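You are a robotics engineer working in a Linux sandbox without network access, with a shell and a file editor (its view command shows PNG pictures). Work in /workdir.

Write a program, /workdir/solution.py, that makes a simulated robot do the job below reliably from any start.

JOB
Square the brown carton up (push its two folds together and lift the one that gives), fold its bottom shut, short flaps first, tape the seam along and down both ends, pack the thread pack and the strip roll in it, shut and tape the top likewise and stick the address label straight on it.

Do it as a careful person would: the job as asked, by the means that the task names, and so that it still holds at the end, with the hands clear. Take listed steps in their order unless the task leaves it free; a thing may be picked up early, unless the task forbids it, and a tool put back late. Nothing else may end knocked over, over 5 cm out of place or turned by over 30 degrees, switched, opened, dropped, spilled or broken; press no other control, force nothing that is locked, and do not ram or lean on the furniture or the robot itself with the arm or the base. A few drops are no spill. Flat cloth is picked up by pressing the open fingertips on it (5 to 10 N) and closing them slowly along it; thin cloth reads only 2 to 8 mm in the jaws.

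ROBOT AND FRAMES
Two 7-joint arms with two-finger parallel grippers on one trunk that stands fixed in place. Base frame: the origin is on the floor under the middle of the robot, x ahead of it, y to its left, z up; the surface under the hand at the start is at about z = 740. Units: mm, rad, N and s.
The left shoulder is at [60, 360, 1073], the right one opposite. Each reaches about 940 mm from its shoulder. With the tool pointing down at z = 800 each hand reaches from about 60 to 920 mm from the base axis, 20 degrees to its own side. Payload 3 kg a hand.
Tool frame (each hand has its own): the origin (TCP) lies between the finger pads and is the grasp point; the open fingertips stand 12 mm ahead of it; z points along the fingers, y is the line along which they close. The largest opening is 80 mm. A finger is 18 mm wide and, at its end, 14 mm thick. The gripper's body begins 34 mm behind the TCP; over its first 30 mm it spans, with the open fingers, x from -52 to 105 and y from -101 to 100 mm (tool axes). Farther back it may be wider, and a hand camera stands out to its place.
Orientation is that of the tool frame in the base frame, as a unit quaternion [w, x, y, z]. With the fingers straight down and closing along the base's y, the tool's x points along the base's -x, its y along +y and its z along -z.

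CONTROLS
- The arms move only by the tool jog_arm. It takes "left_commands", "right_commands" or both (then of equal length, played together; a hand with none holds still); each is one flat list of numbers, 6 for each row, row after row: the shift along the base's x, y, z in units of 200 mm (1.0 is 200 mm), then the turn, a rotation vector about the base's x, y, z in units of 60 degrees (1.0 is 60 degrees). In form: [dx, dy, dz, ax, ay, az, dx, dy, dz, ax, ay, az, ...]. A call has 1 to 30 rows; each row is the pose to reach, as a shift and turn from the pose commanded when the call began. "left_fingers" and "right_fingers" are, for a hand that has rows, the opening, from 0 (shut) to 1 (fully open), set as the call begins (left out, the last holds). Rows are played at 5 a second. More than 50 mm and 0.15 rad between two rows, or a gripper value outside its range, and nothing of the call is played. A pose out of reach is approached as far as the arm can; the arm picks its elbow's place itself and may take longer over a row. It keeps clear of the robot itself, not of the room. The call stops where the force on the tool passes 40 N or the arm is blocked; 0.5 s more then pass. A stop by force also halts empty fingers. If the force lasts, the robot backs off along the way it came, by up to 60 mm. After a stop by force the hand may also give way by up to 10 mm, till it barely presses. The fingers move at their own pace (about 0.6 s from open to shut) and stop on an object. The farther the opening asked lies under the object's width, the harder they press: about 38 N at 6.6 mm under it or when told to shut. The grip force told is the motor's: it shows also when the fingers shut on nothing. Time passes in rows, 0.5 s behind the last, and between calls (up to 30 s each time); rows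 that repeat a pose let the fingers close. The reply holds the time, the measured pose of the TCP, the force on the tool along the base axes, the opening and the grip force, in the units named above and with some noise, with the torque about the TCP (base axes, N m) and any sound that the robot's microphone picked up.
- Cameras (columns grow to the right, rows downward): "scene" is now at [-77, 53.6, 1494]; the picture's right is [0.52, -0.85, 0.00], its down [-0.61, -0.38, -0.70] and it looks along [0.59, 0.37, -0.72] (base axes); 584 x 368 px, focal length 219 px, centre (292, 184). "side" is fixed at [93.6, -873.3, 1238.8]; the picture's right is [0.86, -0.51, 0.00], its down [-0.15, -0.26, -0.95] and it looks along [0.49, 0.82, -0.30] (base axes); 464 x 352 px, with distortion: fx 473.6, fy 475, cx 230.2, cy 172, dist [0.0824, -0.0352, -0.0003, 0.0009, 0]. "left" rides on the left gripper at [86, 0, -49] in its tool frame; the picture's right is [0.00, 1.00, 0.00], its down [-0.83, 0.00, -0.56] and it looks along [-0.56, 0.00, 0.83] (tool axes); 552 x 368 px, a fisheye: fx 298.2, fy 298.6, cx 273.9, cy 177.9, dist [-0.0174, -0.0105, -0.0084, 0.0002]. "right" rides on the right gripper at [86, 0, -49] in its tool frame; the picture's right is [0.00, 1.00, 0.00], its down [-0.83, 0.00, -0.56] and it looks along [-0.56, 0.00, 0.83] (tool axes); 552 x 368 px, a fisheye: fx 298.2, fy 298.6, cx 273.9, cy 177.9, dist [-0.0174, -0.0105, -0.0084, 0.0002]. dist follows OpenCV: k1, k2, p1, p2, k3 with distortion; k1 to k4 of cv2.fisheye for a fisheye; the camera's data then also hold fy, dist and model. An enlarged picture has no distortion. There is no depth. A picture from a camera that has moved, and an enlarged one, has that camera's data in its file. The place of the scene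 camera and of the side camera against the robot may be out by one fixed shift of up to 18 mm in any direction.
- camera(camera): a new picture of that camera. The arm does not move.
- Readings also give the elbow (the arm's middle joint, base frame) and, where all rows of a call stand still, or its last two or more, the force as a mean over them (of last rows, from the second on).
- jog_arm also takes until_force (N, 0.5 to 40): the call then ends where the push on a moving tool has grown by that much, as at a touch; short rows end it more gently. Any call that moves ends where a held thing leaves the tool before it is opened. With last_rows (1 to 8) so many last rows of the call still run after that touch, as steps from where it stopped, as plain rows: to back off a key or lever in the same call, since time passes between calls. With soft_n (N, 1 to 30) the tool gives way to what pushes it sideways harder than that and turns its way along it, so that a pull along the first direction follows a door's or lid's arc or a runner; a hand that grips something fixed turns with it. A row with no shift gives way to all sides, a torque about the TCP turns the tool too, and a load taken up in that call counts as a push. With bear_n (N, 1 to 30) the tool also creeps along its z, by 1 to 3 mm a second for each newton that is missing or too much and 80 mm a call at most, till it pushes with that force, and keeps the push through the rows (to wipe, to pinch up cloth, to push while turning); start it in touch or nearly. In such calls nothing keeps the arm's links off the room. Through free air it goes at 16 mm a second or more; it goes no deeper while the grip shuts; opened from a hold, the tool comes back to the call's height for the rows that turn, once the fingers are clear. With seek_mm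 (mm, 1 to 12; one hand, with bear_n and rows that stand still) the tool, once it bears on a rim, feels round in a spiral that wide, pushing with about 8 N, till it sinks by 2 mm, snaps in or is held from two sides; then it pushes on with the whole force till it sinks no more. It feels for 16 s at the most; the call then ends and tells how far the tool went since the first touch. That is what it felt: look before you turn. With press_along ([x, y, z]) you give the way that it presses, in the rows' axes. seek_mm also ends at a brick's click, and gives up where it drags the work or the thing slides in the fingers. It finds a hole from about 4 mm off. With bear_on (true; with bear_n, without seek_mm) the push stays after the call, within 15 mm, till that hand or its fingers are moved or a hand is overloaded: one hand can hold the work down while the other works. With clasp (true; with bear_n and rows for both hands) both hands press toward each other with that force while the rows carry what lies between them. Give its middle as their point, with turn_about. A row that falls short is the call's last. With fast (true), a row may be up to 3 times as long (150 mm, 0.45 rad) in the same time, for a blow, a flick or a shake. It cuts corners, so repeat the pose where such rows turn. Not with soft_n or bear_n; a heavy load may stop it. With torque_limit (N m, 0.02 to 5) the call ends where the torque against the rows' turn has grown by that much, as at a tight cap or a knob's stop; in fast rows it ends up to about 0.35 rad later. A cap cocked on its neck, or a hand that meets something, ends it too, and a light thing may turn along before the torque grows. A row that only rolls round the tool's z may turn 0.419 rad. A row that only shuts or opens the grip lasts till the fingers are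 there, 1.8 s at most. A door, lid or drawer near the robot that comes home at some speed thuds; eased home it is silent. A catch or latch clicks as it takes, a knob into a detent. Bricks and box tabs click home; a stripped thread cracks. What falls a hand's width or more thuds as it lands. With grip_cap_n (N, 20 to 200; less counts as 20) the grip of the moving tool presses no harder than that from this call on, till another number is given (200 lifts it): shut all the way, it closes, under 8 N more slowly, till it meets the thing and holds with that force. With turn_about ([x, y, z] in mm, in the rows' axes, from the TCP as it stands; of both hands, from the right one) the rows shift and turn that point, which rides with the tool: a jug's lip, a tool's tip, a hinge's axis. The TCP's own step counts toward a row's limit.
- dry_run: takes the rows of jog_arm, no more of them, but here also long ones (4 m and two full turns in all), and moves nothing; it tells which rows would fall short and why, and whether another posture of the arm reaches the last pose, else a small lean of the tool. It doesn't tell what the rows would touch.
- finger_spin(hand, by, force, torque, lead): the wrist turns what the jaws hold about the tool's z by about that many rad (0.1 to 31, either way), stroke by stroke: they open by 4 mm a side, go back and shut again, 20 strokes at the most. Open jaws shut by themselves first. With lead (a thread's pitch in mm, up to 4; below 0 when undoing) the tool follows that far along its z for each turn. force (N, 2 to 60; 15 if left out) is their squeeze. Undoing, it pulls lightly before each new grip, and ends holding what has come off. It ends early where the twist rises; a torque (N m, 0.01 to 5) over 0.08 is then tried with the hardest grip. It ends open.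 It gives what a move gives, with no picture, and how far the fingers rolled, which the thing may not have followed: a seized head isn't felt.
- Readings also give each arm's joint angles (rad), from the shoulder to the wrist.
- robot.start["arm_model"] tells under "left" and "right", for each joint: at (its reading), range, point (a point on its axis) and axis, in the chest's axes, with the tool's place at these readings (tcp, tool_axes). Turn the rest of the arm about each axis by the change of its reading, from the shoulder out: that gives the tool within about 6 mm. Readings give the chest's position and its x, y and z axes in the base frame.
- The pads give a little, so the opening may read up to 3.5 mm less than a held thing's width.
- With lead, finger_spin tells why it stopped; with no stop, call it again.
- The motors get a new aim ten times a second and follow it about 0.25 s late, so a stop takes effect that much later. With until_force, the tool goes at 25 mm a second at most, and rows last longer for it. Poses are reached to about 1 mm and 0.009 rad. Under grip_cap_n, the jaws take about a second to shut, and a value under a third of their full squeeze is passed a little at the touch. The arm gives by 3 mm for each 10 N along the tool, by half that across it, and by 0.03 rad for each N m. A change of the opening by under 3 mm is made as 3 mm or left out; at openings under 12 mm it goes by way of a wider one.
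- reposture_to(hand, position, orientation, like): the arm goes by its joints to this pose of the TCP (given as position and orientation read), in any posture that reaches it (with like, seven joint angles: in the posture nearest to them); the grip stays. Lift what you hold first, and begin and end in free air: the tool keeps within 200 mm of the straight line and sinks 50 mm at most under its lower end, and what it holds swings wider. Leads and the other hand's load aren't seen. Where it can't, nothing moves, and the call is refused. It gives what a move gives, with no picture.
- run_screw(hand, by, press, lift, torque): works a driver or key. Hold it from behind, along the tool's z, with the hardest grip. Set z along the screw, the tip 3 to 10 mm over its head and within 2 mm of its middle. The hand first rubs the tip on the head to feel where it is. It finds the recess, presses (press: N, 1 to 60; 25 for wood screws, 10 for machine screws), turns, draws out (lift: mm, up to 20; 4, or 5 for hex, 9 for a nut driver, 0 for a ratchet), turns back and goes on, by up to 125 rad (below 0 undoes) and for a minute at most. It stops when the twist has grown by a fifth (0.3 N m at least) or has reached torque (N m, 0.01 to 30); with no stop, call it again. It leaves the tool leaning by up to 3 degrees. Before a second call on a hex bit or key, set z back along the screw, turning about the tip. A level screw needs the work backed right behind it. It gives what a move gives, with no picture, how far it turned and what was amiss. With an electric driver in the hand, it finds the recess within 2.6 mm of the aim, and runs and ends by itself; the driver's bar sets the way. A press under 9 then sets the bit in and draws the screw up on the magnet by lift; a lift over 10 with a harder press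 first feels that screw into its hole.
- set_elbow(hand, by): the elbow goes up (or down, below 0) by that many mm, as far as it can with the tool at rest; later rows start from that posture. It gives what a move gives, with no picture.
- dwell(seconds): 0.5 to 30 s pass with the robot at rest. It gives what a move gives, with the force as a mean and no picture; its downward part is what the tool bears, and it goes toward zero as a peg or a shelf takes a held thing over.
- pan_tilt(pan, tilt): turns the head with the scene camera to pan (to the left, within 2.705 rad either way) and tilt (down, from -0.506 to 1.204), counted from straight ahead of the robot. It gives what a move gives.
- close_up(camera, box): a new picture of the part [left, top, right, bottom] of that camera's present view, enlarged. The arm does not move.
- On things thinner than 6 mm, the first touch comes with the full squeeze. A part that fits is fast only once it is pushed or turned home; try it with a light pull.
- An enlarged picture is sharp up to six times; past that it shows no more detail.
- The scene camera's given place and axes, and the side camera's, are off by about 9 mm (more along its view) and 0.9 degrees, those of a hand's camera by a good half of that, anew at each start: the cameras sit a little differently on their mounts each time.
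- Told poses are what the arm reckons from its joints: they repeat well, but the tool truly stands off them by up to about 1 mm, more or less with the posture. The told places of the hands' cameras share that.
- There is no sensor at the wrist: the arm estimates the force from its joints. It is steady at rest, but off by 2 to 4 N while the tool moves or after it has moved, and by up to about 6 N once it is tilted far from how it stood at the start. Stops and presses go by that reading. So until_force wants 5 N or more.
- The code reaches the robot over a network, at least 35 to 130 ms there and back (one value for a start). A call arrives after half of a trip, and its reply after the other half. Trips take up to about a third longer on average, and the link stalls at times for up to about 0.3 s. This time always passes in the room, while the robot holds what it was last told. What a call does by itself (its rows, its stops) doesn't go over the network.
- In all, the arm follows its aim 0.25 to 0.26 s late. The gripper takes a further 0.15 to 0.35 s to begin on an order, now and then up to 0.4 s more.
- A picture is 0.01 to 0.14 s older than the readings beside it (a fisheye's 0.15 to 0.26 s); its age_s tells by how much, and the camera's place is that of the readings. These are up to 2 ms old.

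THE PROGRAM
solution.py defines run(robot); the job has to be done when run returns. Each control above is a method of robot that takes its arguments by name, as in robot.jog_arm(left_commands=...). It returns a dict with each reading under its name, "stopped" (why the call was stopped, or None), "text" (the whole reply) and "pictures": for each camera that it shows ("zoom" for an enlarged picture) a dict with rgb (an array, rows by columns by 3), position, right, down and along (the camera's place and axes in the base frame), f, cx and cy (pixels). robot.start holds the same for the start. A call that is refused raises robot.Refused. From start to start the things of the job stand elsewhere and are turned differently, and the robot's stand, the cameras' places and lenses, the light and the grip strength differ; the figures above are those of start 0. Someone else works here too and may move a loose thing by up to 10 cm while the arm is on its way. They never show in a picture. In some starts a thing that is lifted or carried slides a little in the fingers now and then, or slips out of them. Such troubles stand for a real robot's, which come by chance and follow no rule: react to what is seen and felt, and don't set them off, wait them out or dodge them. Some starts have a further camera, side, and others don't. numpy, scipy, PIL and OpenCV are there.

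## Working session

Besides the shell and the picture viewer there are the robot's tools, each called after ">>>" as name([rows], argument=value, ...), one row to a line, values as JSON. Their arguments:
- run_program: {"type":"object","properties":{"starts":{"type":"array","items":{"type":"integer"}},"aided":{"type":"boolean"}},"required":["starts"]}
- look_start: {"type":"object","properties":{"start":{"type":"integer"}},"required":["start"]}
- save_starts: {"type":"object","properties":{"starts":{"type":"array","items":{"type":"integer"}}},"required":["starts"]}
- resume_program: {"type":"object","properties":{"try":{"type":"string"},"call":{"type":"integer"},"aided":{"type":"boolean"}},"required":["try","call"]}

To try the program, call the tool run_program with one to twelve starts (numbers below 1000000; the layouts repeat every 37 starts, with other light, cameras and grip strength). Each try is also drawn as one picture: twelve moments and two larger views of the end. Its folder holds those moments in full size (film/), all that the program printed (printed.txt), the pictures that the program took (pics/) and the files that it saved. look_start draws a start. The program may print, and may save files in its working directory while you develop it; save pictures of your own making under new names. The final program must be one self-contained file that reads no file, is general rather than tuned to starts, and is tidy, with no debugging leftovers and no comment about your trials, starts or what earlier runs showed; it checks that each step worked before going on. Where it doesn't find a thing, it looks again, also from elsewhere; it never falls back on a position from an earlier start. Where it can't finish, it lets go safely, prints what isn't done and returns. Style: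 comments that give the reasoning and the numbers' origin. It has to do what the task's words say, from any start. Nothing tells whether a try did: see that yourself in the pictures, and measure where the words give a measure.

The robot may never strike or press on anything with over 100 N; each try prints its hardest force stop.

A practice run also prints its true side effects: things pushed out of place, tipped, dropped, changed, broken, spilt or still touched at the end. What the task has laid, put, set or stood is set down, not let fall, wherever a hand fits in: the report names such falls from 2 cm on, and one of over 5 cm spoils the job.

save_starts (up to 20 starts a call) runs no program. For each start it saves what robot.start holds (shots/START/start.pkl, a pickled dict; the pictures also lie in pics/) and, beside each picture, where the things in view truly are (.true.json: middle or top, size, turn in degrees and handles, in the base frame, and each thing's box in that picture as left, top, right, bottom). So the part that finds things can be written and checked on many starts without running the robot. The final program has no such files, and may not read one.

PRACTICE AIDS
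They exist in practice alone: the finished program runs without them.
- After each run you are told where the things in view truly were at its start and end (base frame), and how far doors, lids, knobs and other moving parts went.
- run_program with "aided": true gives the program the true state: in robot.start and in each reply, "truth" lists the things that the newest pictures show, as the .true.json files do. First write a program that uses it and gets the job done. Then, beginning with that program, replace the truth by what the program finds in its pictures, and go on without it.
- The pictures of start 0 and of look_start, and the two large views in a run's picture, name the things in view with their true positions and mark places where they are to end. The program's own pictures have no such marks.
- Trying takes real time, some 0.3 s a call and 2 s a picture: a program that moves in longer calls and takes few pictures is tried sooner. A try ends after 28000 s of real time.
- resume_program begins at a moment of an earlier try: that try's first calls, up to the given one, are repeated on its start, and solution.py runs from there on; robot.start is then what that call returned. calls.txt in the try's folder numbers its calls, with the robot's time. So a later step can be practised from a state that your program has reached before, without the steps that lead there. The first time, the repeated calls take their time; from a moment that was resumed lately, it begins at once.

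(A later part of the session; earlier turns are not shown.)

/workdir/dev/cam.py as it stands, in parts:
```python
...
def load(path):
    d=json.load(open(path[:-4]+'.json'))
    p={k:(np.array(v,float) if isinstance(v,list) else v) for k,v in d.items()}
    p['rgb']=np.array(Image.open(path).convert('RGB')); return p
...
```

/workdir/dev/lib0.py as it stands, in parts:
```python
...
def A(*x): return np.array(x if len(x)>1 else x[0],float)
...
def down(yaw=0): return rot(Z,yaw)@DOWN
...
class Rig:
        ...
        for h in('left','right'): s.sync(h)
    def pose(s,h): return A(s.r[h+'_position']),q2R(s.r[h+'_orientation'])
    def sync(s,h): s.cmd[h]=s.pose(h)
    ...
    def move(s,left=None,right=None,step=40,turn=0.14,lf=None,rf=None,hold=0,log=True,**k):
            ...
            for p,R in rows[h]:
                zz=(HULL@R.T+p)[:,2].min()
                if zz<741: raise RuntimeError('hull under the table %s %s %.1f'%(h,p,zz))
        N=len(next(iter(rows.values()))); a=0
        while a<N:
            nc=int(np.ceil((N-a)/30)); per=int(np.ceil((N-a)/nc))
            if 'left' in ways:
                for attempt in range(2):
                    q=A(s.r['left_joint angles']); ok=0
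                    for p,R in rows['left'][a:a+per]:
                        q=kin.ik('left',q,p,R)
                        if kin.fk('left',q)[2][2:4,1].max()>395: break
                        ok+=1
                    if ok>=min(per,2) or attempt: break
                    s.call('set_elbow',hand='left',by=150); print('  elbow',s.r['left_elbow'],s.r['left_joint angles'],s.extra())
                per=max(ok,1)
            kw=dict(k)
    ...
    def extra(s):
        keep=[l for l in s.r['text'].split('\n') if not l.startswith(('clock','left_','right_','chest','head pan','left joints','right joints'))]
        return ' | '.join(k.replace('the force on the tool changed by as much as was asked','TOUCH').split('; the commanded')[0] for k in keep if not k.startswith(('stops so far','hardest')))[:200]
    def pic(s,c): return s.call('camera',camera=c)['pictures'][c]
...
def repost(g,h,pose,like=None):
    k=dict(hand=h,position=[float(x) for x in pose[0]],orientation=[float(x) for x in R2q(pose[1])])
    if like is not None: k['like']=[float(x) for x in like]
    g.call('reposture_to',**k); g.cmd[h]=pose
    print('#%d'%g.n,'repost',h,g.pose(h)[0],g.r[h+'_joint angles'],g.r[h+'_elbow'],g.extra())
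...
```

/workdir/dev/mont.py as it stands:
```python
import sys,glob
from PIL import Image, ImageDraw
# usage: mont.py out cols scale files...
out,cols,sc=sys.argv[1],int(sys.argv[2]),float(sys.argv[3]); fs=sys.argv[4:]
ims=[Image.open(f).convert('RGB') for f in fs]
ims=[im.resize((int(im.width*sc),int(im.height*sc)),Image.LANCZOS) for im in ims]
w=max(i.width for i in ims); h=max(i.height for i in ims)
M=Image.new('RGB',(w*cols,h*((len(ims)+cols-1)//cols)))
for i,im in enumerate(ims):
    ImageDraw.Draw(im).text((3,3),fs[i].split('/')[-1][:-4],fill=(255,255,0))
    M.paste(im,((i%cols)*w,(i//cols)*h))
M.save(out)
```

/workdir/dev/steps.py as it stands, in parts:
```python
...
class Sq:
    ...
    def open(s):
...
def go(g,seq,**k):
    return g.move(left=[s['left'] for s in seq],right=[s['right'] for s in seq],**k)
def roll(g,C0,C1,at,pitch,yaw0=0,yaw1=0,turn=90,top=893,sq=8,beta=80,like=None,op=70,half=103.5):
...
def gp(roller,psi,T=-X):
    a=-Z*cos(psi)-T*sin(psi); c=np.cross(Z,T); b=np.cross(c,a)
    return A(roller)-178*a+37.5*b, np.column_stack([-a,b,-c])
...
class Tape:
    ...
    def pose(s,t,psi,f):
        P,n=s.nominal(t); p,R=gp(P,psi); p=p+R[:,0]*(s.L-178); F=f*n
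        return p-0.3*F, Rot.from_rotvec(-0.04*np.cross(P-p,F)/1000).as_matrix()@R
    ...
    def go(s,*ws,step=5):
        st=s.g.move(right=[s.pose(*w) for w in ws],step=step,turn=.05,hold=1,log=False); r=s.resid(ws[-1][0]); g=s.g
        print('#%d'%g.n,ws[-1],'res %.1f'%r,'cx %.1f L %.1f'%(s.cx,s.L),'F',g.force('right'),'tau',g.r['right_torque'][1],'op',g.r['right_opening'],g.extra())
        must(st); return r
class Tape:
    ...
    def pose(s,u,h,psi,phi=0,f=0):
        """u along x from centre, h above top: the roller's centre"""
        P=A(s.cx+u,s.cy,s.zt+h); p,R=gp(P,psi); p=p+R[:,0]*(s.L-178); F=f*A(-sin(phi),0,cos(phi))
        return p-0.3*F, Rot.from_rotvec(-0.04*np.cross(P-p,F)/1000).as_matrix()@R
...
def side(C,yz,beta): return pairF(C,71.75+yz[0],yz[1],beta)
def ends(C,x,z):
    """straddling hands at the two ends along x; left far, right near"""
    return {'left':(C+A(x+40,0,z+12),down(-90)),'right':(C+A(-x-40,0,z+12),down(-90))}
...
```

View /workdir/dev/m2.png

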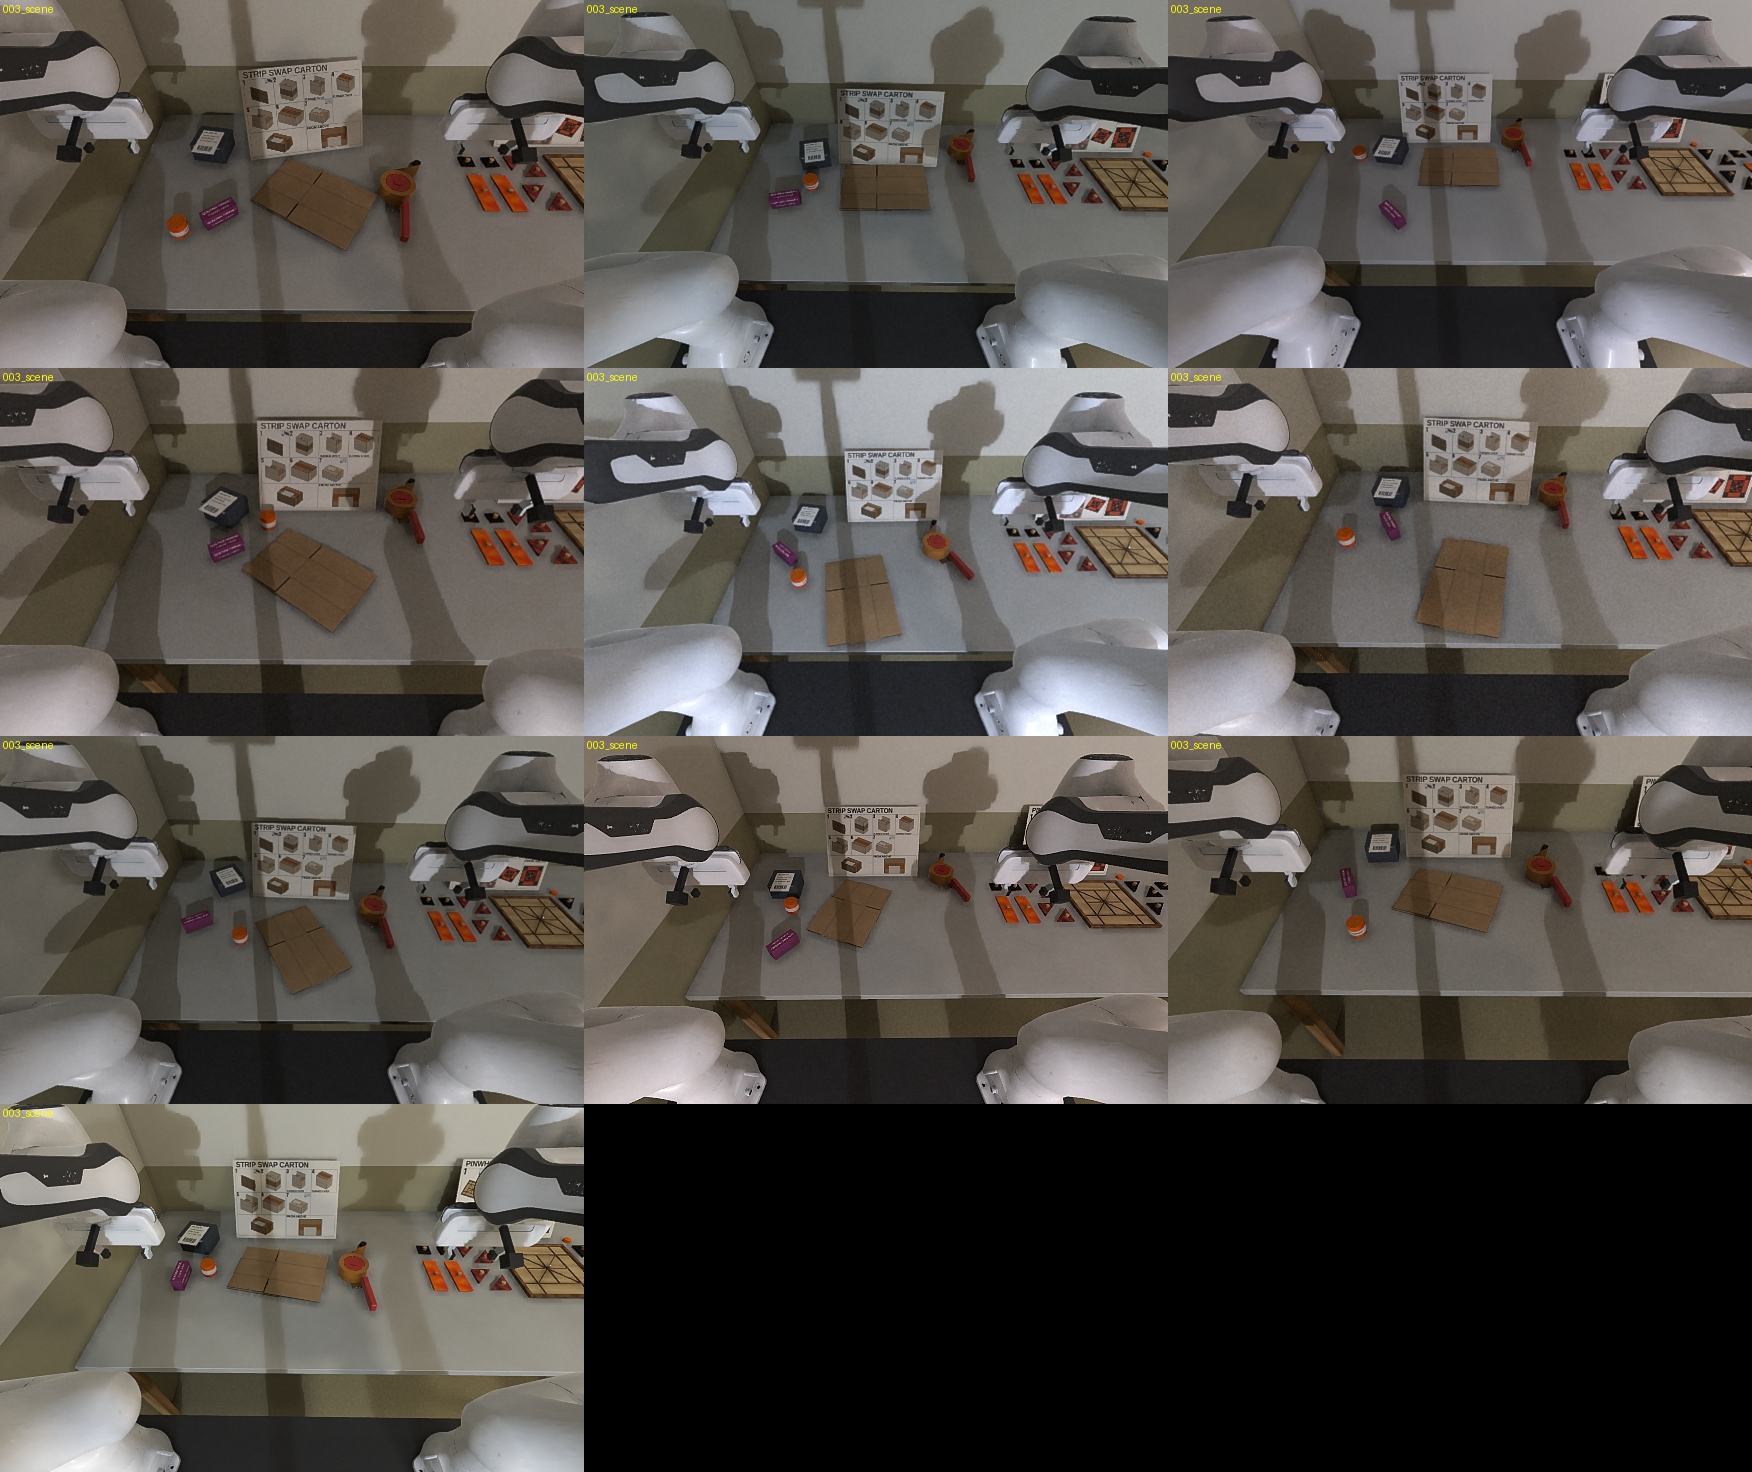

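```bash
cd /workdir; cat runs/008_start5/solution.py; grep -l "drag\|bear" runs/0{0,1}*/solution.py; cat > solution.py <<'E'
import sys,time; sys.path.insert(0,'/workdir/dev')
from steps import *
np.set_printoptions(precision=2)
def run(robot):
    g=Rig(robot)
    def rep(tag):
        print(tag,'err',np.round([np.linalg.norm(g.pose(h)[0]-want[h][0]) for h in want],1),*[(A(g.r[h+'_joint angles']),g.r[h+'_elbow']) for h in want],g.extra()[:150])
    g.move(left=((400,380,1080),down(0)),right=((400,-380,1080),down(0)),log=False)
    cy=50
    for cx,zt in((450,903.75),(450,835.5)):
        repost(g,'right',gp((cx+100,-200,980),-25),[0.45,1.0,-0.4,1.3,2,1.57,1.4])
        t=Tape(g,cx,cy,zt); W=112
        for w in((W+25,40,-28),(W,-52,-28),(W,10,-28),(80,12,-15),(10,12,12),(-70,12,25),(-101,12,45),(-124,4,60),(-W,-6,62),(-W,-52,49),(-W-25,-52,42),(-140,100,42),(0,120,12)):
            want={'right':t.pose(*w)}
            try: g.move(right=want['right'],log=False)
            except RuntimeError as e: print(e); g.sync('right')
            rep(str(w))
            if w[2]==62: g.pic('side' if 'side' in robot.start['pictures'] else 'scene')
    repost(g,'right',(A(400,-200,1050),down(90)),[0,0,0,2.3,0,1,-1.4])
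    K=A(450,cy,832)
    for v in((130,130),(130,40),(82,-13),(100,130)):
        want=ends(K,*v); want['right']=(want['right'][0],down(90))
        try: go(g,[want],log=False)
        except RuntimeError as e: print(e); g.sync('right'); g.sync('left')
        rep(str(v))
E
```

```text
import sys,time; sys.path.insert(0,'/workdir/dev')
from lib0 import *
def run(robot):
    g=Rig(robot)
    g.call('pan_tilt',pan=0,tilt=0.85)
    yaw=-87; u=rot(Z,yaw)@X; c=A(635,34,0)+70*u
    RL=down(-90+3); RR=down(90+3)
    g.move(left=(c-110*u+Z*790,RL),right=(c+110*u+Z*790,RR),lf=80,rf=80,log=False)
    g.move(left=(c-110*u+Z*758.5,RL),right=(c+110*u+Z*760,RR),step=10)
    c2=A(500,-30,0); sh=A(-5,0,0)
    g.move(left=(c2+sh+110*Y+Z*758.5,down(-90)),right=(c2+sh-110*Y+Z*760,down(90)),step=20)
    g.move(left=(c2+110*Y+Z*810,None),right=(c2-110*Y+Z*810,None),log=False)
    T=tr(g)
    t=20
    RL=rot(X,-t)@down(-90); RR=rot(X,t)@down(90)
    g.move(left=(c2+200*Y+Z*790,RL),right=(c2-200*Y+Z*790,RR))
    zt=740+12*np.cos(np.radians(t))+9*np.sin(np.radians(t))
    g.move(left=(c2+200*Y+Z*(zt+.3),None),right=(c2-200*Y+Z*(zt+.3),None),step=10)
    g.move(left=(c2+186*Y+Z*(zt+.3),None),right=(c2-186*Y+Z*(zt+.3),None),step=10)
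    for d in (184,182,180,178):
        g.move(left=(c2+d*Y+Z*(zt+.3),None),right=(c2-d*Y+Z*(zt+.3),None),step=10,hold=2)
    tr(g); g.pic('side'); g.pic('left'); g.pic('right')
```

>>> run_program(starts=[1], aided=true)

```text
start 1: the program ran to its end; ended at 55 s after 36 calls; force stops 0; side effects: none; picture: runs/057_start1/film.png
truly, at the start (base frame, mm): brown carton middle [630.0, 64.0, 742.0], turned -107.0 degrees; thread pack middle [607.0, 349.0, 765.0], turned -176.0 degrees; brown carton inside top [592.0, 75.0, 813.0], turned -107.0 degrees; strip roll middle [660.0, 248.0, 765.0], turned -144.0 degrees; address label middle [892.0, 237.0, 815.0], turned -88.0 degrees; brown carton back top flap middle [667.0, -94.0, 751.0], turned to 0.0 degrees (shut 90.0, open 0.0); brown carton back wall middle [589.0, -71.0, 751.0], turned to 178.0 degrees (shut 90.0, open 0.0); brown carton back bottom flap middle [511.0, -47.0, 751.0], turned to 0.0 degrees (shut 90.0, open 0.0); red tape gun middle [708.0, -309.0, 769.0], turned 21.0 degrees; brown carton front top flap middle [707.0, 40.0, 742.0], turned to 0.0 degrees (shut 90.0, open 0.0); brown carton left top flap middle [712.0, 70.0, 748.0], turned to 0.0 degrees (shut 90.0, open 0.0); brown carton left wall middle [638.0, 92.0, 748.0], turned to 2.0 degrees (shut 90.0, open 0.0); brown carton front bottom flap middle [552.0, 87.0, 742.0], turned to 0.0 degrees (shut 90.0, open 0.0); brown carton left bottom flap middle [564.0, 115.0, 748.0], turned to 0.0 degrees (shut 90.0, open 0.0); carton leaflet middle [984.0, -55.0, 873.0], turned -90.0 degrees
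truly, at the end (base frame, mm): brown carton middle [630.0, 64.0, 742.0], turned -107.0 degrees; thread pack middle [607.0, 349.0, 765.0], turned -176.0 degrees; brown carton inside top [592.0, 75.0, 813.0], turned -107.0 degrees; strip roll middle [660.0, 248.0, 765.0], turned -144.0 degrees; address label middle [892.0, 237.0, 815.0], turned -88.0 degrees; brown carton left wall middle [638.0, 92.0, 748.0], turned to 2.0 degrees (shut 90.0, open 0.0); brown carton left bottom flap middle [564.0, 115.0, 748.0], turned to 0.0 degrees (shut 90.0, open 0.0); brown carton front bottom flap middle [552.0, 87.0, 742.0], turned to 0.0 degrees (shut 90.0, open 0.0); brown carton back wall middle [589.0, -71.0, 751.0], turned to 178.0 degrees (shut 90.0, open 0.0); brown carton back bottom flap middle [511.0, -47.0, 751.0], turned to 0.0 degrees (shut 90.0, open 0.0); brown carton left top flap middle [712.0, 70.0, 748.0], turned to 0.0 degrees (shut 90.0, open 0.0); brown carton front top flap middle [707.0, 40.0, 742.0], turned to 0.0 degrees (shut 90.0, open 0.0); brown carton right bottom flap middle [507.0, -77.0, 744.0], turned to -0.0 degrees (shut 90.0, open 0.0); brown carton back top flap middle [667.0, -94.0, 751.0], turned to 0.0 degrees (shut 90.0, open 0.0); carton leaflet middle [984.0, -55.0, 873.0], turned -90.0 degrees; red tape gun middle [708.0, -309.0, 769.0], turned 21.0 degrees
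truly, parts that move: brown carton back top flap turns from 90 (shut) to 0 (open) degrees: 0 at the start, 0 to 0 on the way, 0 at the end; brown carton back wall turns from 90 (shut) to 0 (open) degrees: 178 at the start, 178 to 178 on the way, 178 at the end; brown carton back bottom flap turns from 90 (shut) to 0 (open) degrees: 0 at the start, 0 to 0 on the way, 0 at the end; brown carton front top flap turns from 90 (shut) to 0 (open) degrees: 0 at the start, 0 to 0 on the way, 0 at the end; brown carton left top flap turns from 90 (shut) to 0 (open) degrees: 0 at the start, 0 to 0 on the way, 0 at the end; brown carton left wall turns from 90 (shut) to 0 (open) degrees: 2 at the start, 2 to 2 on the way, 2 at the end; brown carton front bottom flap turns from 90 (shut) to 0 (open) degrees: 0 at the start, 0 to 0 on the way, 0 at the end; brown carton left bottom flap turns from 90 (shut) to 0 (open) degrees: 0 at the start, 0 to 0 on the way, 0 at the end
[ 1.16, -0.25, -0.55,  2.35,  1.84,  0.99,  0.67]), [95.0, -387.1, 1397.1]) 
#17 repost right [ 659.6 -200.1 1124.8] [0.534, 0.405, -0.717, 1.906, 1.691, 1.843, 1.356] [244.2, -313.9, 1339.0] 
(137, 40, -28) err [0.9] (array([ 0.7 ,  0.76, -0.49,  1.59,  2.04,  1.52,  1.38]), [290.9, -214.0, 1250.9]) 
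(112, -52, -28) err [0.5] (array([ 0.69,  0.87, -0.44,  1.64,  2.09,  1.56,  1.24]), [305.1, -202.1, 1219.0]) 
(112, 10, -28) err [0.8] (array([ 0.73,  0.75, -0.48,  1.69,  2.05,  1.53,  1.3 ]), [285.0, -209.1, 1254.9]) 
(80, 12, -15) err [0.6] (array([ 0.84,  0.55, -0.52,  1.95,  2.03,  1.51,  1.  ]), [241.0, -219.0, 1305.3]) 
(10, 12, 12) err [0.8] (array([ 0.98,  0.15, -0.47,  2.41,  2.04,  1.35,  0.35]), [158.0, -279.8, 1374.1]) 
(-70, 12, 25) err [1.] (array([ 1.06, -0.1 , -0.36,  2.71,  2.19,  1.21, -0.03]), [107.0, -334.9, 1394.9]) 
(-101, 12, 45) err [0.6] (array([ 1.19, -0.18, -0.32,  2.88,  2.4 ,  1.21, -0.54]), [91.0, -351.1, 1398.1]) 
(-124, 4, 60) err [0.7] (array([ 1.25, -0.1 , -0.22,  2.96,  2.59,  1.32, -0.93]), [92.1, -319.9, 1394.8]) 
(-112, -6, 62) err [0.5] (array([ 1.24, -0.02, -0.23,  2.94,  2.57,  1.39, -0.97]), [101.9, -296.0, 1391.0]) 
(-112, -52, 49) err [1.3] (array([ 1.18,  0.1 , -0.27,  2.88,  2.48,  1.46, -0.73]), [122.1, -267.0, 1379.9]) 
(-137, -52, 42) err [1.] (array([ 1.18,  0.03, -0.25,  2.9 ,  2.49,  1.41, -0.6 ]), [112.9, -284.0, 1386.1]) 
(-140, 100, 42) err [0.6] (array([ 1.23, -0.55, -0.2 ,  2.89,  2.44,  0.86, -0.35]), [43.3, -454.9, 1385.1]) 
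(0, 120, 12) err [0.7] (array([ 1.11, -0.13, -0.54,  2.41,  1.93,  1.11,  0.53]), [109.8, -353.9, 1395.7]) 
#32 repost right [ 399.  -199.6 1050.3] [0.456, -0.515, -0.012, 2.639, -0.009, 1.014, -1.124] [-15.3, -398.0, 1389.1] 
(130, 130) err [0.6 0.6] (array([ 0.34,  0.38,  0.19,  1.82, -0.09,  0.96, -1.01]), [235.9, 282.0, 1337.0]) (array([ 0.68, -0.12,  0.4 ,  2.47,  0.06,  0.78, -0.54]), [70.1, -311.0, 1395.9]) 
(130, 40) err [0.8 0.7] (array([ 0.34,  0.51,  0.17,  1.86, -0.12,  0.78, -0.98]), [267.8, 270.1, 1308.0]) (array([ 0.67,  0.1 ,  0.4 ,  2.52, -0.08,  0.53, -0.43]), [124.1, -268.1, 1380.0]) 
(82, -13) err [1. 1.] (array([ 0.37,  0.52,  0.17,  2.03, -0.15,  0.61, -0.92]), [266.0, 264.0, 1308.0]) (array([ 0.65,  0.3 ,  0.32,  2.43, -0.22,  0.43, -0.42]), [178.1, -238.0, 1352.1]) 
(100, 130) err [1.5 0.7] (array([ 0.33,  0.31,  0.22,  1.92, -0.08,  0.92, -0.98]), [218.0, 287.8, 1349.0]) (array([ 0.61, -0.07,  0.42,  2.42,  0.04,  0.79, -0.58]), [85.0, -301.8, 1393.2])
```

```bash
cd /workdir; python3 dev/mont.py dev/m.png 3 1 runs/056_start{6,13,20,25}/pics/0{08_right,10_left,15_left}.png 2>&1 | tail -1; ls runs/056_start{13,20,25}/pics/*png | grep -v 000_
```

```text
FileNotFoundError: [Errno 2] No such file or directory: 'runs/056_start13/pics/015_left.png'
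runs/056_start13/pics/003_scene.png
runs/056_start13/pics/004_zoom.png
runs/056_start13/pics/005_zoom.png
runs/056_start13/pics/006_zoom.png
runs/056_start13/pics/008_right.png
runs/056_start13/pics/010_left.png
runs/056_start13/pics/013_left.png
runs/056_start13/pics/020_left.png
runs/056_start20/pics/003_scene.png
runs/056_start20/pics/004_zoom.png
runs/056_start20/pics/005_zoom.png
runs/056_start20/pics/006_zoom.png
runs/056_start20/pics/008_right.png
runs/056_start20/pics/010_left.png
runs/056_start20/pics/013_left.png
runs/056_start20/pics/015_left.png
runs/056_start25/pics/003_scene.png
runs/056_start25/pics/004_zoom.png
runs/056_start25/pics/005_zoom.png
runs/056_start25/pics/006_zoom.png
runs/056_start25/pics/008_right.png
runs/056_start25/pics/010_left.png
runs/056_start25/pics/013_left.png
runs/056_start25/pics/015_left.png
```

```bash
cd /workdir; python3 dev/mont.py dev/m.png 3 1 runs/056_start{6,13,20}/pics/008_right.png runs/056_start{6,13,20}/pics/010_left.png runs/056_start6/pics/015_left.png runs/056_start13/pics/020_left.png runs/056_start25/pics/015_left.png runs/056_start6/pics/00[456]_zoom.png
```

```text
(no output)
```

View /workdir/dev/m.png

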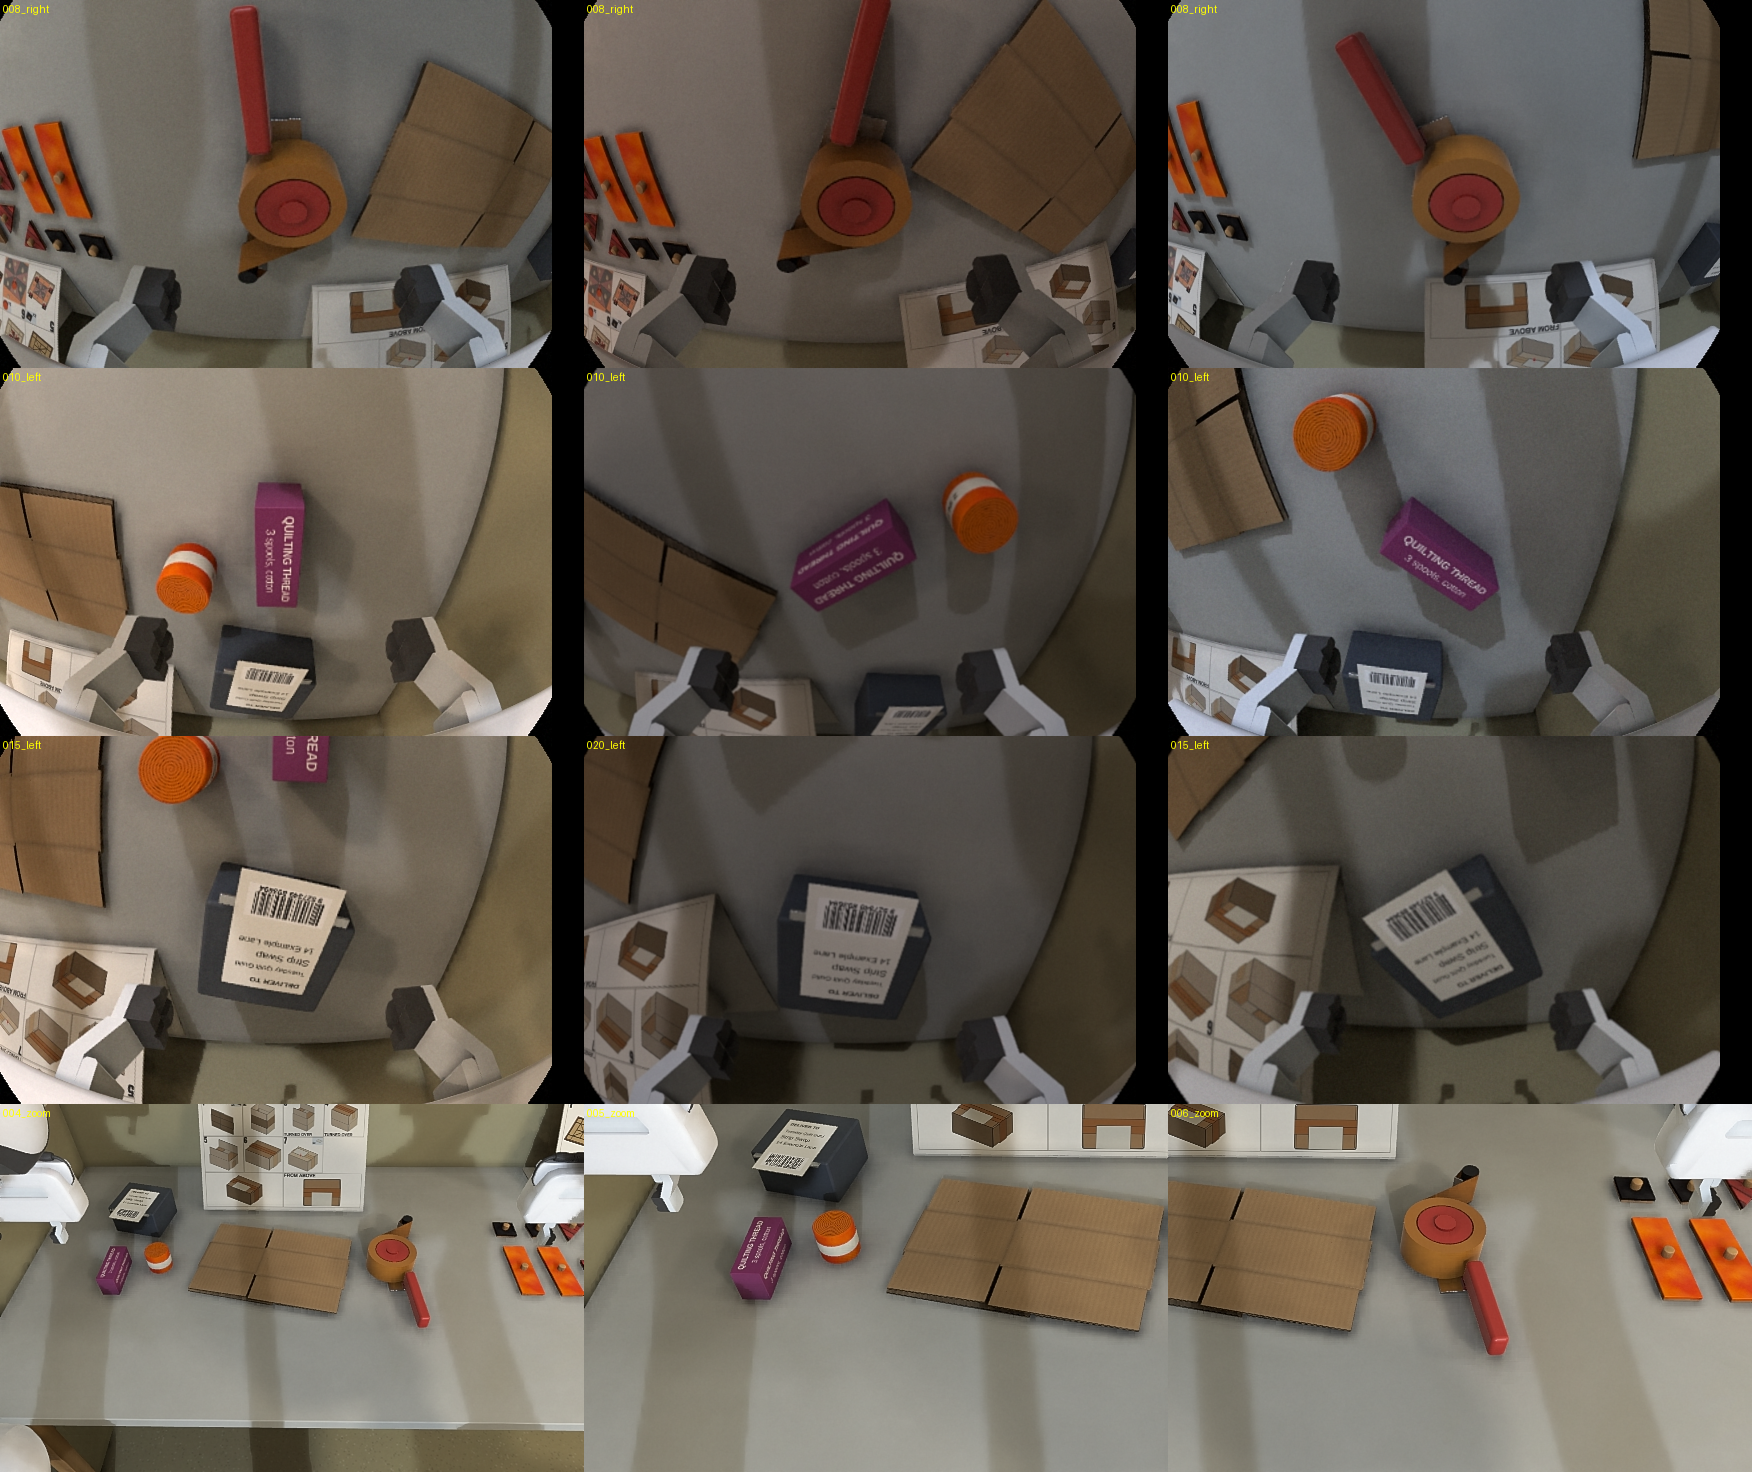

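```bash
mkdir -p /workdir/src; cd /workdir/src; cat > a_geom.py <<'E'
import cv2
import numpy as np
from scipy.spatial.transform import Rotation

# Lengths are in mm and angles in degrees throughout, except for joint angles (rad).
TABLE = 740.0
X, Y, Z = np.eye(3)
LEFT, RIGHT = "left", "right"
SIDES = ((LEFT, 1), (RIGHT, -1))


class Trouble(Exception):
    """A step that did not work."""


# ---------------------------------------------------------------- geometry

def vec(*values):
    return np.array(values, float)


def unit(v):
    return np.asarray(v, float) / np.linalg.norm(v)


def sin(angle):
    return np.sin(np.radians(angle))


def cos(angle):
    return np.cos(np.radians(angle))


def wrap(angle, period=360):
    return (angle + period / 2) % period - period / 2


def rot(axis, angle):
    return Rotation.from_rotvec(unit(axis) * np.radians(angle)).as_matrix()


def down(yaw=0):
    """Fingers straight down; at yaw 0 they close along y and the camera is on the robot's side."""
    return rot(Z, yaw) @ np.diag([-1.0, 1.0, -1.0])


def placed(points, place):
    """Points given in a thing's own axes, for the thing at place = (x, y, yaw)."""
    c, s = cos(place[2]), sin(place[2])
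    return np.asarray(points, float) @ vec([c, s, 0], [-s, c, 0], [0, 0, 1]) + vec(place[0], place[1], 0)


def block(xs, ys, zs):
    return np.array([(x, y, z) for x in xs for y in ys for z in zs], float)


def drum(x, y, radius, zs):
    return np.array([(x + radius * cos(a), y + radius * sin(a), z) for a in range(0, 360, 15) for z in zs])

E
cat > b_vision.py <<'E'

# ---------------------------------------------------------------- seeing

class Camera:
    """What is learnt about one camera: the table's tint in it, and the error of its mount."""

    def __init__(self):
        self.tint = None
        self.mount = np.zeros(6)    # shift (mm) and turn (degrees) in the camera's own axes


class View:
    """A picture, with its colours counted from the grey of the table, which takes out the cast."""

    def __init__(self, picture, camera, opening=None):
        self.data, self.camera = picture, camera
        self.position = vec(*picture["position"])
        self.axes = np.column_stack([picture[k] for k in ("right", "down", "along")])
        rgb = cv2.GaussianBlur(picture["rgb"].astype(np.float32), (0, 0), 0.8) + 4    # 4 calms black
        red, green, blue = np.log(rgb).transpose(2, 0, 1)
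        rows, columns = np.indices(red.shape)
        self.usable = np.ones(red.shape, np.float32)
        if opening is not None:     # a hand's picture has black corners, and its fingers from row 245 on
            aside = np.abs(columns - picture["cx"])
            self.usable[(rows > 245) & ((aside > 1.1 * opening) | (rows > 320))] = 0
            self.usable[np.hypot(aside, rows - picture["cy"]) > 290] = 0
        colours = np.dstack([red - green, blue - green, np.log(rgb.mean(2))])
        top = self.from_above(np.dstack([colours, self.usable]), grid((340, 900), (-450, 450), 8), TABLE)
        table = top[top[..., 3] > 0.99][:, :3]
        if camera.tint is None:
            camera.tint = np.median(table[:, :2], axis=0)
        grey = table[np.abs(table[:, :2] - camera.tint).max(1) < 0.12, 2]
        level = np.median(grey if len(grey) > 50 else colours[..., 2])
        self.red, self.blue, self.light = (colours - (*camera.tint, level)).astype(np.float32).transpose(2, 0, 1)

    def seen_from(self, points):
        """Points in the camera's axes."""
        mount = self.camera.mount
        return ((points - self.position) @ self.axes - mount[:3]) @ Rotation.from_rotvec(
            np.radians(mount[3:])).as_matrix()

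    def pixels(self, points):
        x, y, z = np.moveaxis(self.seen_from(points), -1, 0)
        d = self.data
        if d.get("model") == "fisheye":
            r = np.hypot(x, y) + 1e-9
            t = np.minimum(np.arctan2(r, z), 1.3)
            scale = t * np.polyval([*d["dist"][::-1], 1], t * t) / r
        else:
            scale = 1 / np.maximum(z, 1)
        return np.stack([d["cx"] + d["f"] * x * scale, d["cy"] + d.get("fy", d["f"]) * y * scale], -1)

    def from_above(self, image, cells, height):
        """The image as it lies on a level plane; zero where the camera doesn't see."""
        return sample(image, self.pixels(np.dstack([cells, np.full(cells.shape[:2], height)])))

    def likeness(self, colour):
        """From -1 (not that colour) to 1; 0 where the picture can't tell."""
        return np.clip(np.min(colour(self), axis=0), -1, 1) * self.usable


def grid(xs, ys, pitch):
    return np.dstack(np.meshgrid(np.arange(*xs, pitch), np.arange(*ys, pitch), indexing="ij")).astype(float)


def sample(image, pixels):
    pixels = np.clip(pixels, -9, 9999).astype(np.float32)
    return cv2.remap(image.astype(np.float32), pixels[..., 0], pixels[..., 1], cv2.INTER_LINEAR)


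# Each limit lies about half way between the thing's (red, blue) and what surrounds it: table (0, 0),
# card (0.2, -0.3), the gun's red (0.95, -0.1), its tape (0.37, -0.65), pack (0.7, 0.55), roll (0.7, -1.5).
def brown(v):
    return (v.red - 0.10) / 0.05, (v.red - v.blue - 0.27) / 0.1, (0.55 - v.red) / 0.05


def red(v):
    return (v.red + 0.35 * v.blue - 0.50) / 0.1, (0.25 - v.blue) / 0.1, (v.blue + 0.7) / 0.1


def purple(v):
    return (v.red - 0.30) / 0.1, (v.blue - 0.22) / 0.1


def orange(v):
    return (v.red - 0.42) / 0.1, (-0.65 - v.blue) / 0.1


def white(v):
    """The label against its feeder (0.35 and -0.9 in light), with the print wiped out."""
    return (cv2.morphologyEx(v.light, cv2.MORPH_CLOSE, np.ones((5, 5))) + 0.2) / 0.15,


def search(view, colour, solids, around, reach, yaws):
    """Slides the thing's silhouette over a top view: the place that is most its colour inside and least
    so in a rim around. Gives that place and a mark that is 1 for a perfect match."""
    pitch = 3
    height = np.mean([s[:, 2].mean() for s in solids])
    half = int(2 * np.abs(np.vstack(solids)[:, :2]).max() / pitch) + 12
    pad = reach + half * pitch
    cells = grid(*[(c - p, c + p) for c, p in zip(around[:2], np.broadcast_to(pad, 2))], pitch)
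    top = view.from_above(view.likeness(colour), cells, height)
    eye, best = view.position, (None, -np.inf)
    for yaw in yaws:
        inside = np.zeros((2 * half + 1,) * 2, np.uint8)
        for solid in solids:
            rays = placed(solid, (*around[:2], yaw)) - eye
            flat = (eye + rays * (height - eye[2]) / rays[:, 2:])[:, :2] - around[:2]
            cv2.fillConvexPoly(inside, cv2.convexHull(np.rint(flat[:, ::-1] / pitch + half).astype(np.int32)), 1)
        rim = cv2.dilate(inside, np.ones((9, 9))) - inside
        marks = cv2.matchTemplate(top, np.float32(inside / inside.sum() - rim / rim.sum()) / 2, cv2.TM_CCORR)
        i, j = np.unravel_index(marks.argmax(), marks.shape)
        if marks[i, j] > best[1]:
            best = vec(*cells[i + half, j + half], yaw), marks[i, j]
    return best


def outline(view, solids):
    """Points on the silhouette of several convex solids, as weights on their stacked corners, with the
    silhouette's outward direction in the picture."""
    corners = np.vstack(solids)
    local = view.seen_from(corners)
    flat = local[:, :2] / np.maximum(local[:, 2:], 1)
    hulls, first = [], 0
    for solid in solids:
        hulls.append(first + cv2.convexHull(np.float32(flat[first:first + len(solid)] * 1000),
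                                            returnPoints=False)[:, 0])
        first += len(solid)
    start, end = np.concatenate(hulls), np.concatenate([np.roll(h, -1) for h in hulls])
    count = np.ceil(np.linalg.norm(flat[end] - flat[start], axis=1) * view.data["f"] / 4).astype(int).clip(1, 80)
    share = np.concatenate([(np.arange(n) + 0.5) / n for n in count])[:, None]
    start, end = np.repeat(start, count), np.repeat(end, count)
    weights = np.eye(len(corners))[start] * (1 - share) + np.eye(len(corners))[end] * share

    def outward(along):
        return along[:, ::-1] * (1, -1) / (np.linalg.norm(along, axis=1, keepdims=True) + 1e-12)

    points = weights @ local
    beyond = points[:, :2] / np.maximum(points[:, 2:], 1) + outward(flat[end] - flat[start]) * 3 / view.data["f"]
    free = points[:, 2] > 20
    for hull in hulls:
        normals = outward(flat[np.roll(hull, -1)] - flat[hull])
        free &= (beyond @ normals.T - (flat[hull] * normals).sum(1)).max(1) > 0
    points = weights @ corners
    normals = outward(view.pixels(points + 0.01 * (corners[end] - corners[start])) - view.pixels(points))
    free &= sample(view.usable, view.pixels(points)[None])[0] > 0.99
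    return weights[free], normals[free]


def fit(views, colour, shape, guess, doubt, spans=(16, 12, 8, 5, 4, 4)):
    """Bends the numbers in `guess` till the silhouette of shape(numbers) lies on the colour's edges in all
    views; `doubt` is how far each may be off. Gives them and the share of the outline that matches."""
    maps = [view.likeness(colour) for view in views]
    numbers, doubt, share = np.array(guess, float), np.array(doubt, float), 0.0
    for span in spans:
        solids, edges, total = shape(numbers), [], 0
        offsets = np.arange(-span, span + 0.1, 0.25)
        for view, likeness in zip(views, maps):
            weights, normals = outline(view, solids)
            if len(weights):
                pixels = view.pixels(weights @ np.vstack(solids))
                # Summed up from inside to outside, the likeness peaks on the edge.
                sums = sample(likeness, pixels[:, None] + normals[:, None] * offsets[:, None]).cumsum(1)
                found = (sums.max(1) - sums[:, 0] > 3) & (sums.max(1) - sums[:, -1] > 3)
                target = (pixels * normals).sum(1) + offsets[sums.argmax(1)] + 0.125
                edges.append((view, weights[found], normals[found], target[found]))
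                total += len(weights)

        def misses(values):
            corners = np.vstack(shape(values))
            return np.concatenate([(v.pixels(w @ corners) * n).sum(1) - t for v, w, n, t in edges] or [[]])

        for _ in range(3):
            miss = misses(numbers)
            slopes = np.column_stack([(misses(numbers + 0.01 * e) - miss) / 0.01 for e in np.eye(len(numbers))])
            # Neighbouring points err alike, so each counts a tenth; far-off ones count less still.
            trust = 0.1 / (1 + (miss / (span / 4)) ** 2)
            numbers = numbers - np.linalg.solve(slopes.T * trust @ slopes + np.diag(doubt ** -2),
                                                slopes.T * trust @ miss + (numbers - guess) / doubt ** 2)
        share = (np.abs(misses(numbers)) < 2).sum() / max(total, 30)
    return numbers, share


def rigid(solids):
    return lambda place: [placed(s, place) for s in solids]

E
cat > /workdir/dev/vt.py <<'E'
import sys,pickle,glob,time
exec(open('/workdir/src/a_geom.py').read()); exec(open('/workdir/src/b_vision.py').read())
np.set_printoptions(precision=1,suppress=True,linewidth=170)
def draw(view,solids,colour=None,box=None,scale=1):
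    im=view.data['rgb'].copy()
    if colour is not None:
        l=view.likeness(colour); im=np.clip(im*1.5,0,255).astype(np.uint8)
    im=cv2.resize(im,None,fx=scale,fy=scale,interpolation=cv2.INTER_CUBIC)
    if colour is not None:
        L=cv2.resize(l,None,fx=scale,fy=scale,interpolation=cv2.INTER_LINEAR)>0
        e=L&~cv2.erode(L.astype(np.uint8),np.ones((3,3))).astype(bool); im[e]=(0,120,255)
    if solids is not None:
        w,n=outline(view,solids)
        for u,v in (view.pixels(w@np.vstack(solids))+.5)*scale-.5: cv2.circle(im,(int(round(u)),int(round(v))),1,(0,255,0),-1)
    return im
def save(ims,cols,path='/workdir/dev/m.png'):
    h=max(i.shape[0] for i in ims); w=max(i.shape[1] for i in ims); M=np.zeros((h*((len(ims)+cols-1)//cols),w*cols,3),np.uint8)
    for k,i in enumerate(ims): M[k//cols*h:k//cols*h+i.shape[0],k%cols*w:k%cols*w+i.shape[1]]=i
    cv2.imwrite(path,M[...,::-1])
E
cd /workdir; cat > dev/t1.py <<'E'
exec(open('/workdir/dev/vt.py').read())
FLAT=[block((-170,170),(-115.5,115.5),(744,750))]
PACK=[block((-52.5,52.5),(-19,19),(740,790))]
ROLL=[drum(0,0,27,(740,756)),drum(0,0,27,(775,791))]
GUN=[block((-153,-28),(-27.3,-5.3),(757,781)),drum(31.5,9.7,36,(793,795))]
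LABEL=[block((-57,57),(-38,38),(814.5,815))]
ims=[]
for s in(2,6,13,15,18,20,21,25,29,32):
    D,T=pickle.load(open(f'runs/056_start{s}/data.pkl','rb')); cam=Camera(); v=View(D[1][1],cam); o=[]; allS=[]
    t0=time.time()
    for n,col,S,ar,re,ys in(('brown carton',brown,FLAT,(600,30),(250,250),range(-180,0,5)),('thread pack',purple,PACK,(620,250),(330,280),range(-90,90,10)),('strip roll',orange,ROLL,(620,250),(330,280),[0]),('red tape gun',red,GUN,(650,-300),(270,200),range(-50,70,5)),('address label',white,LABEL,(800,320),(230,180),range(-50,55,6))):
        p,m=search(v,col,S,vec(*ar),vec(*re),ys); p,m=search(v,col,S,p,30,ys)
        q,sh=fit([v],col,rigid(S),p,(30,30,20),(6,4,4)); allS+=rigid(S)(q)
        t=T.get(n); e=''
        if t:
            c=vec(*t['centre'])
            if n=='brown carton': c=c+70*vec(cos(t['yaw']),sin(t['yaw']),0)
            e=vec(*(q[:2]-c[:2]),wrap(q[2]-t['yaw'],90))
        o.append('%s %.2f %.2f %s'%(n[-4:],m,sh,e if t else ('@',q)))
    print(s,' | '.join(o),'%.1fs'%(time.time()-t0)); ims.append(draw(v,allS))
save(ims[:9],3)
E
python3 dev/t1.py
```

```text
2 rton 0.89 0.89 [ -4.6 -16.    1.1] | pack 0.82 0.91 [ -1.4 -11.4  -0.5] | roll 0.52 0.61 [ -2.1 -14.1 -14. ] |  gun 0.82 0.95 ('@', array([ 774.4, -406.3,   -0.6])) | abel 0.76 0.77 [  1.  -13.4  -0.4] 0.5s
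6 rton 0.93 0.85 [ -6.3 -18.7   1.2] | pack 0.83 0.97 [ -2.8 -16.5   0.8] | roll 0.51 0.50 [ -7.7 -18.2  41.9] |  gun 0.84 0.97 [ -3.4 -16.7  -0.4] | abel 0.91 1.00 [ -4.5 -19.9  -0.6] 0.5s
13 rton 0.91 0.87 [-7.3 -8.4  0.8] | pack 0.81 1.00 [-5.8 -6.6 -0.6] | roll 0.58 0.66 [ -6.   -6.9 -33.4] |  gun 0.82 0.78 [ -3.3 -10.    0. ] | abel 0.85 0.92 [-4.6 -8.   0.2] 0.5s
15 rton 0.95 0.93 [11.6 -0.9  0.4] | pack 0.83 0.96 [16.2  3.9 -1.2] | roll 0.55 0.60 [14.5  0.3 22.3] |  gun 0.80 0.87 ('@', array([ 744.8, -380. ,   -6.8])) | abel 0.91 0.97 [15.9  0.3 -0.1] 0.5s
18 rton 0.84 0.91 [26.6  2.1 -0.1] | pack 0.76 1.00 [21.1  8.5 -0.4] | roll 0.50 0.68 [28.3 11.9 18.9] |  gun 0.83 0.95 ('@', array([ 842.8, -270.8,    6.4])) | abel 0.84 0.82 [28.7 11.7 -1.4] 0.5s
20 rton 0.92 0.59 [6.  5.9 1.5] | pack 0.76 1.00 [-0.1 -0.4 -0.9] | roll 0.53 0.54 [-2.1 -1.2  4.8] |  gun 0.85 0.99 [ 3.4 10.6  0. ] | abel 0.87 0.95 [-5.3  1.2  1.1] 0.5s
21 rton 0.75 0.60 [20.  -1.3  0.2] | pack 0.81 1.00 [43.4 14.8 -0.4] | roll 0.57 0.62 [40.  22.3 11.8] |  gun 0.81 0.95 ('@', array([ 869.7, -395.3,   -4. ])) | abel 0.76 0.79 [58.7 18.2 -2.9] 0.5s
25 rton 0.88 0.83 [ 0.5 18.5 -0.1] | pack 0.89 1.00 [11.5 33.3 -1.1] | roll 0.59 0.60 [ 4.6 23.2 -8.4] |  gun 0.87 0.96 [ 6.2  8.3 -0. ] | abel 0.82 0.76 [17.5 25.9  2.5] 0.5s
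29 rton 0.91 0.78 [-12.6  17.5  -0.2] | pack 0.87 1.00 [-16.3  16.8   0.7] | roll 0.59 0.67 [-16.3  18.7  44.9] |  gun 0.86 0.97 ('@', array([ 826.7, -317.3,   19. ])) | abel 0.89 1.00 [-17.5  19.7   1.2] 0.5s
32 rton 0.91 0.94 [-3.3 10.   1.2] | pack 0.78 0.97 [ 0.6 16.2  1.3] | roll 0.58 0.65 [-2.8 13.6 13.7] |  gun 0.84 0.97 ('@', array([ 790.7, -315.7,   12.2])) | abel 0.88 0.97 [ 0.8 13.4 -0.3] 0.5s
```

```bash
cd /workdir; ls runs/00[1-4]*/pics/*zoom.png | head -20; python3 - <<'E'
exec(open('/workdir/dev/vt.py').read())
D,T=pickle.load(open('runs/056_start13/data.pkl','rb'))
a=D[3][1]['rgb']; b=D[2][1]['rgb']
D6,_=pickle.load(open('runs/056_start20/data.pkl','rb'))
save([cv2.resize(D6[4][1]['rgb'][230:368,240:480],None,fx=3,fy=3,interpolation=cv2.INTER_CUBIC)[::-1,::-1]*1,cv2.resize(D[1][1]['rgb'][:140,200:440],None,fx=3,fy=3,interpolation=cv2.INTER_CUBIC)],2)
E
```

```text
runs/003_start0/pics/003_zoom.png
runs/003_start0/pics/004_zoom.png
runs/003_start0/pics/005_zoom.png
runs/004_start10/pics/003_zoom.png
runs/004_start10/pics/004_zoom.png
runs/004_start10/pics/007_zoom.png
runs/004_start10/pics/008_zoom.png
runs/004_start10/pics/010_zoom.png
runs/004_start10/pics/013_zoom.png
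runs/004_start10/pics/016_zoom.png
runs/004_start10/pics/018_zoom.png
runs/004_start10/pics/019_zoom.png
runs/004_start10/pics/020_zoom.png
```

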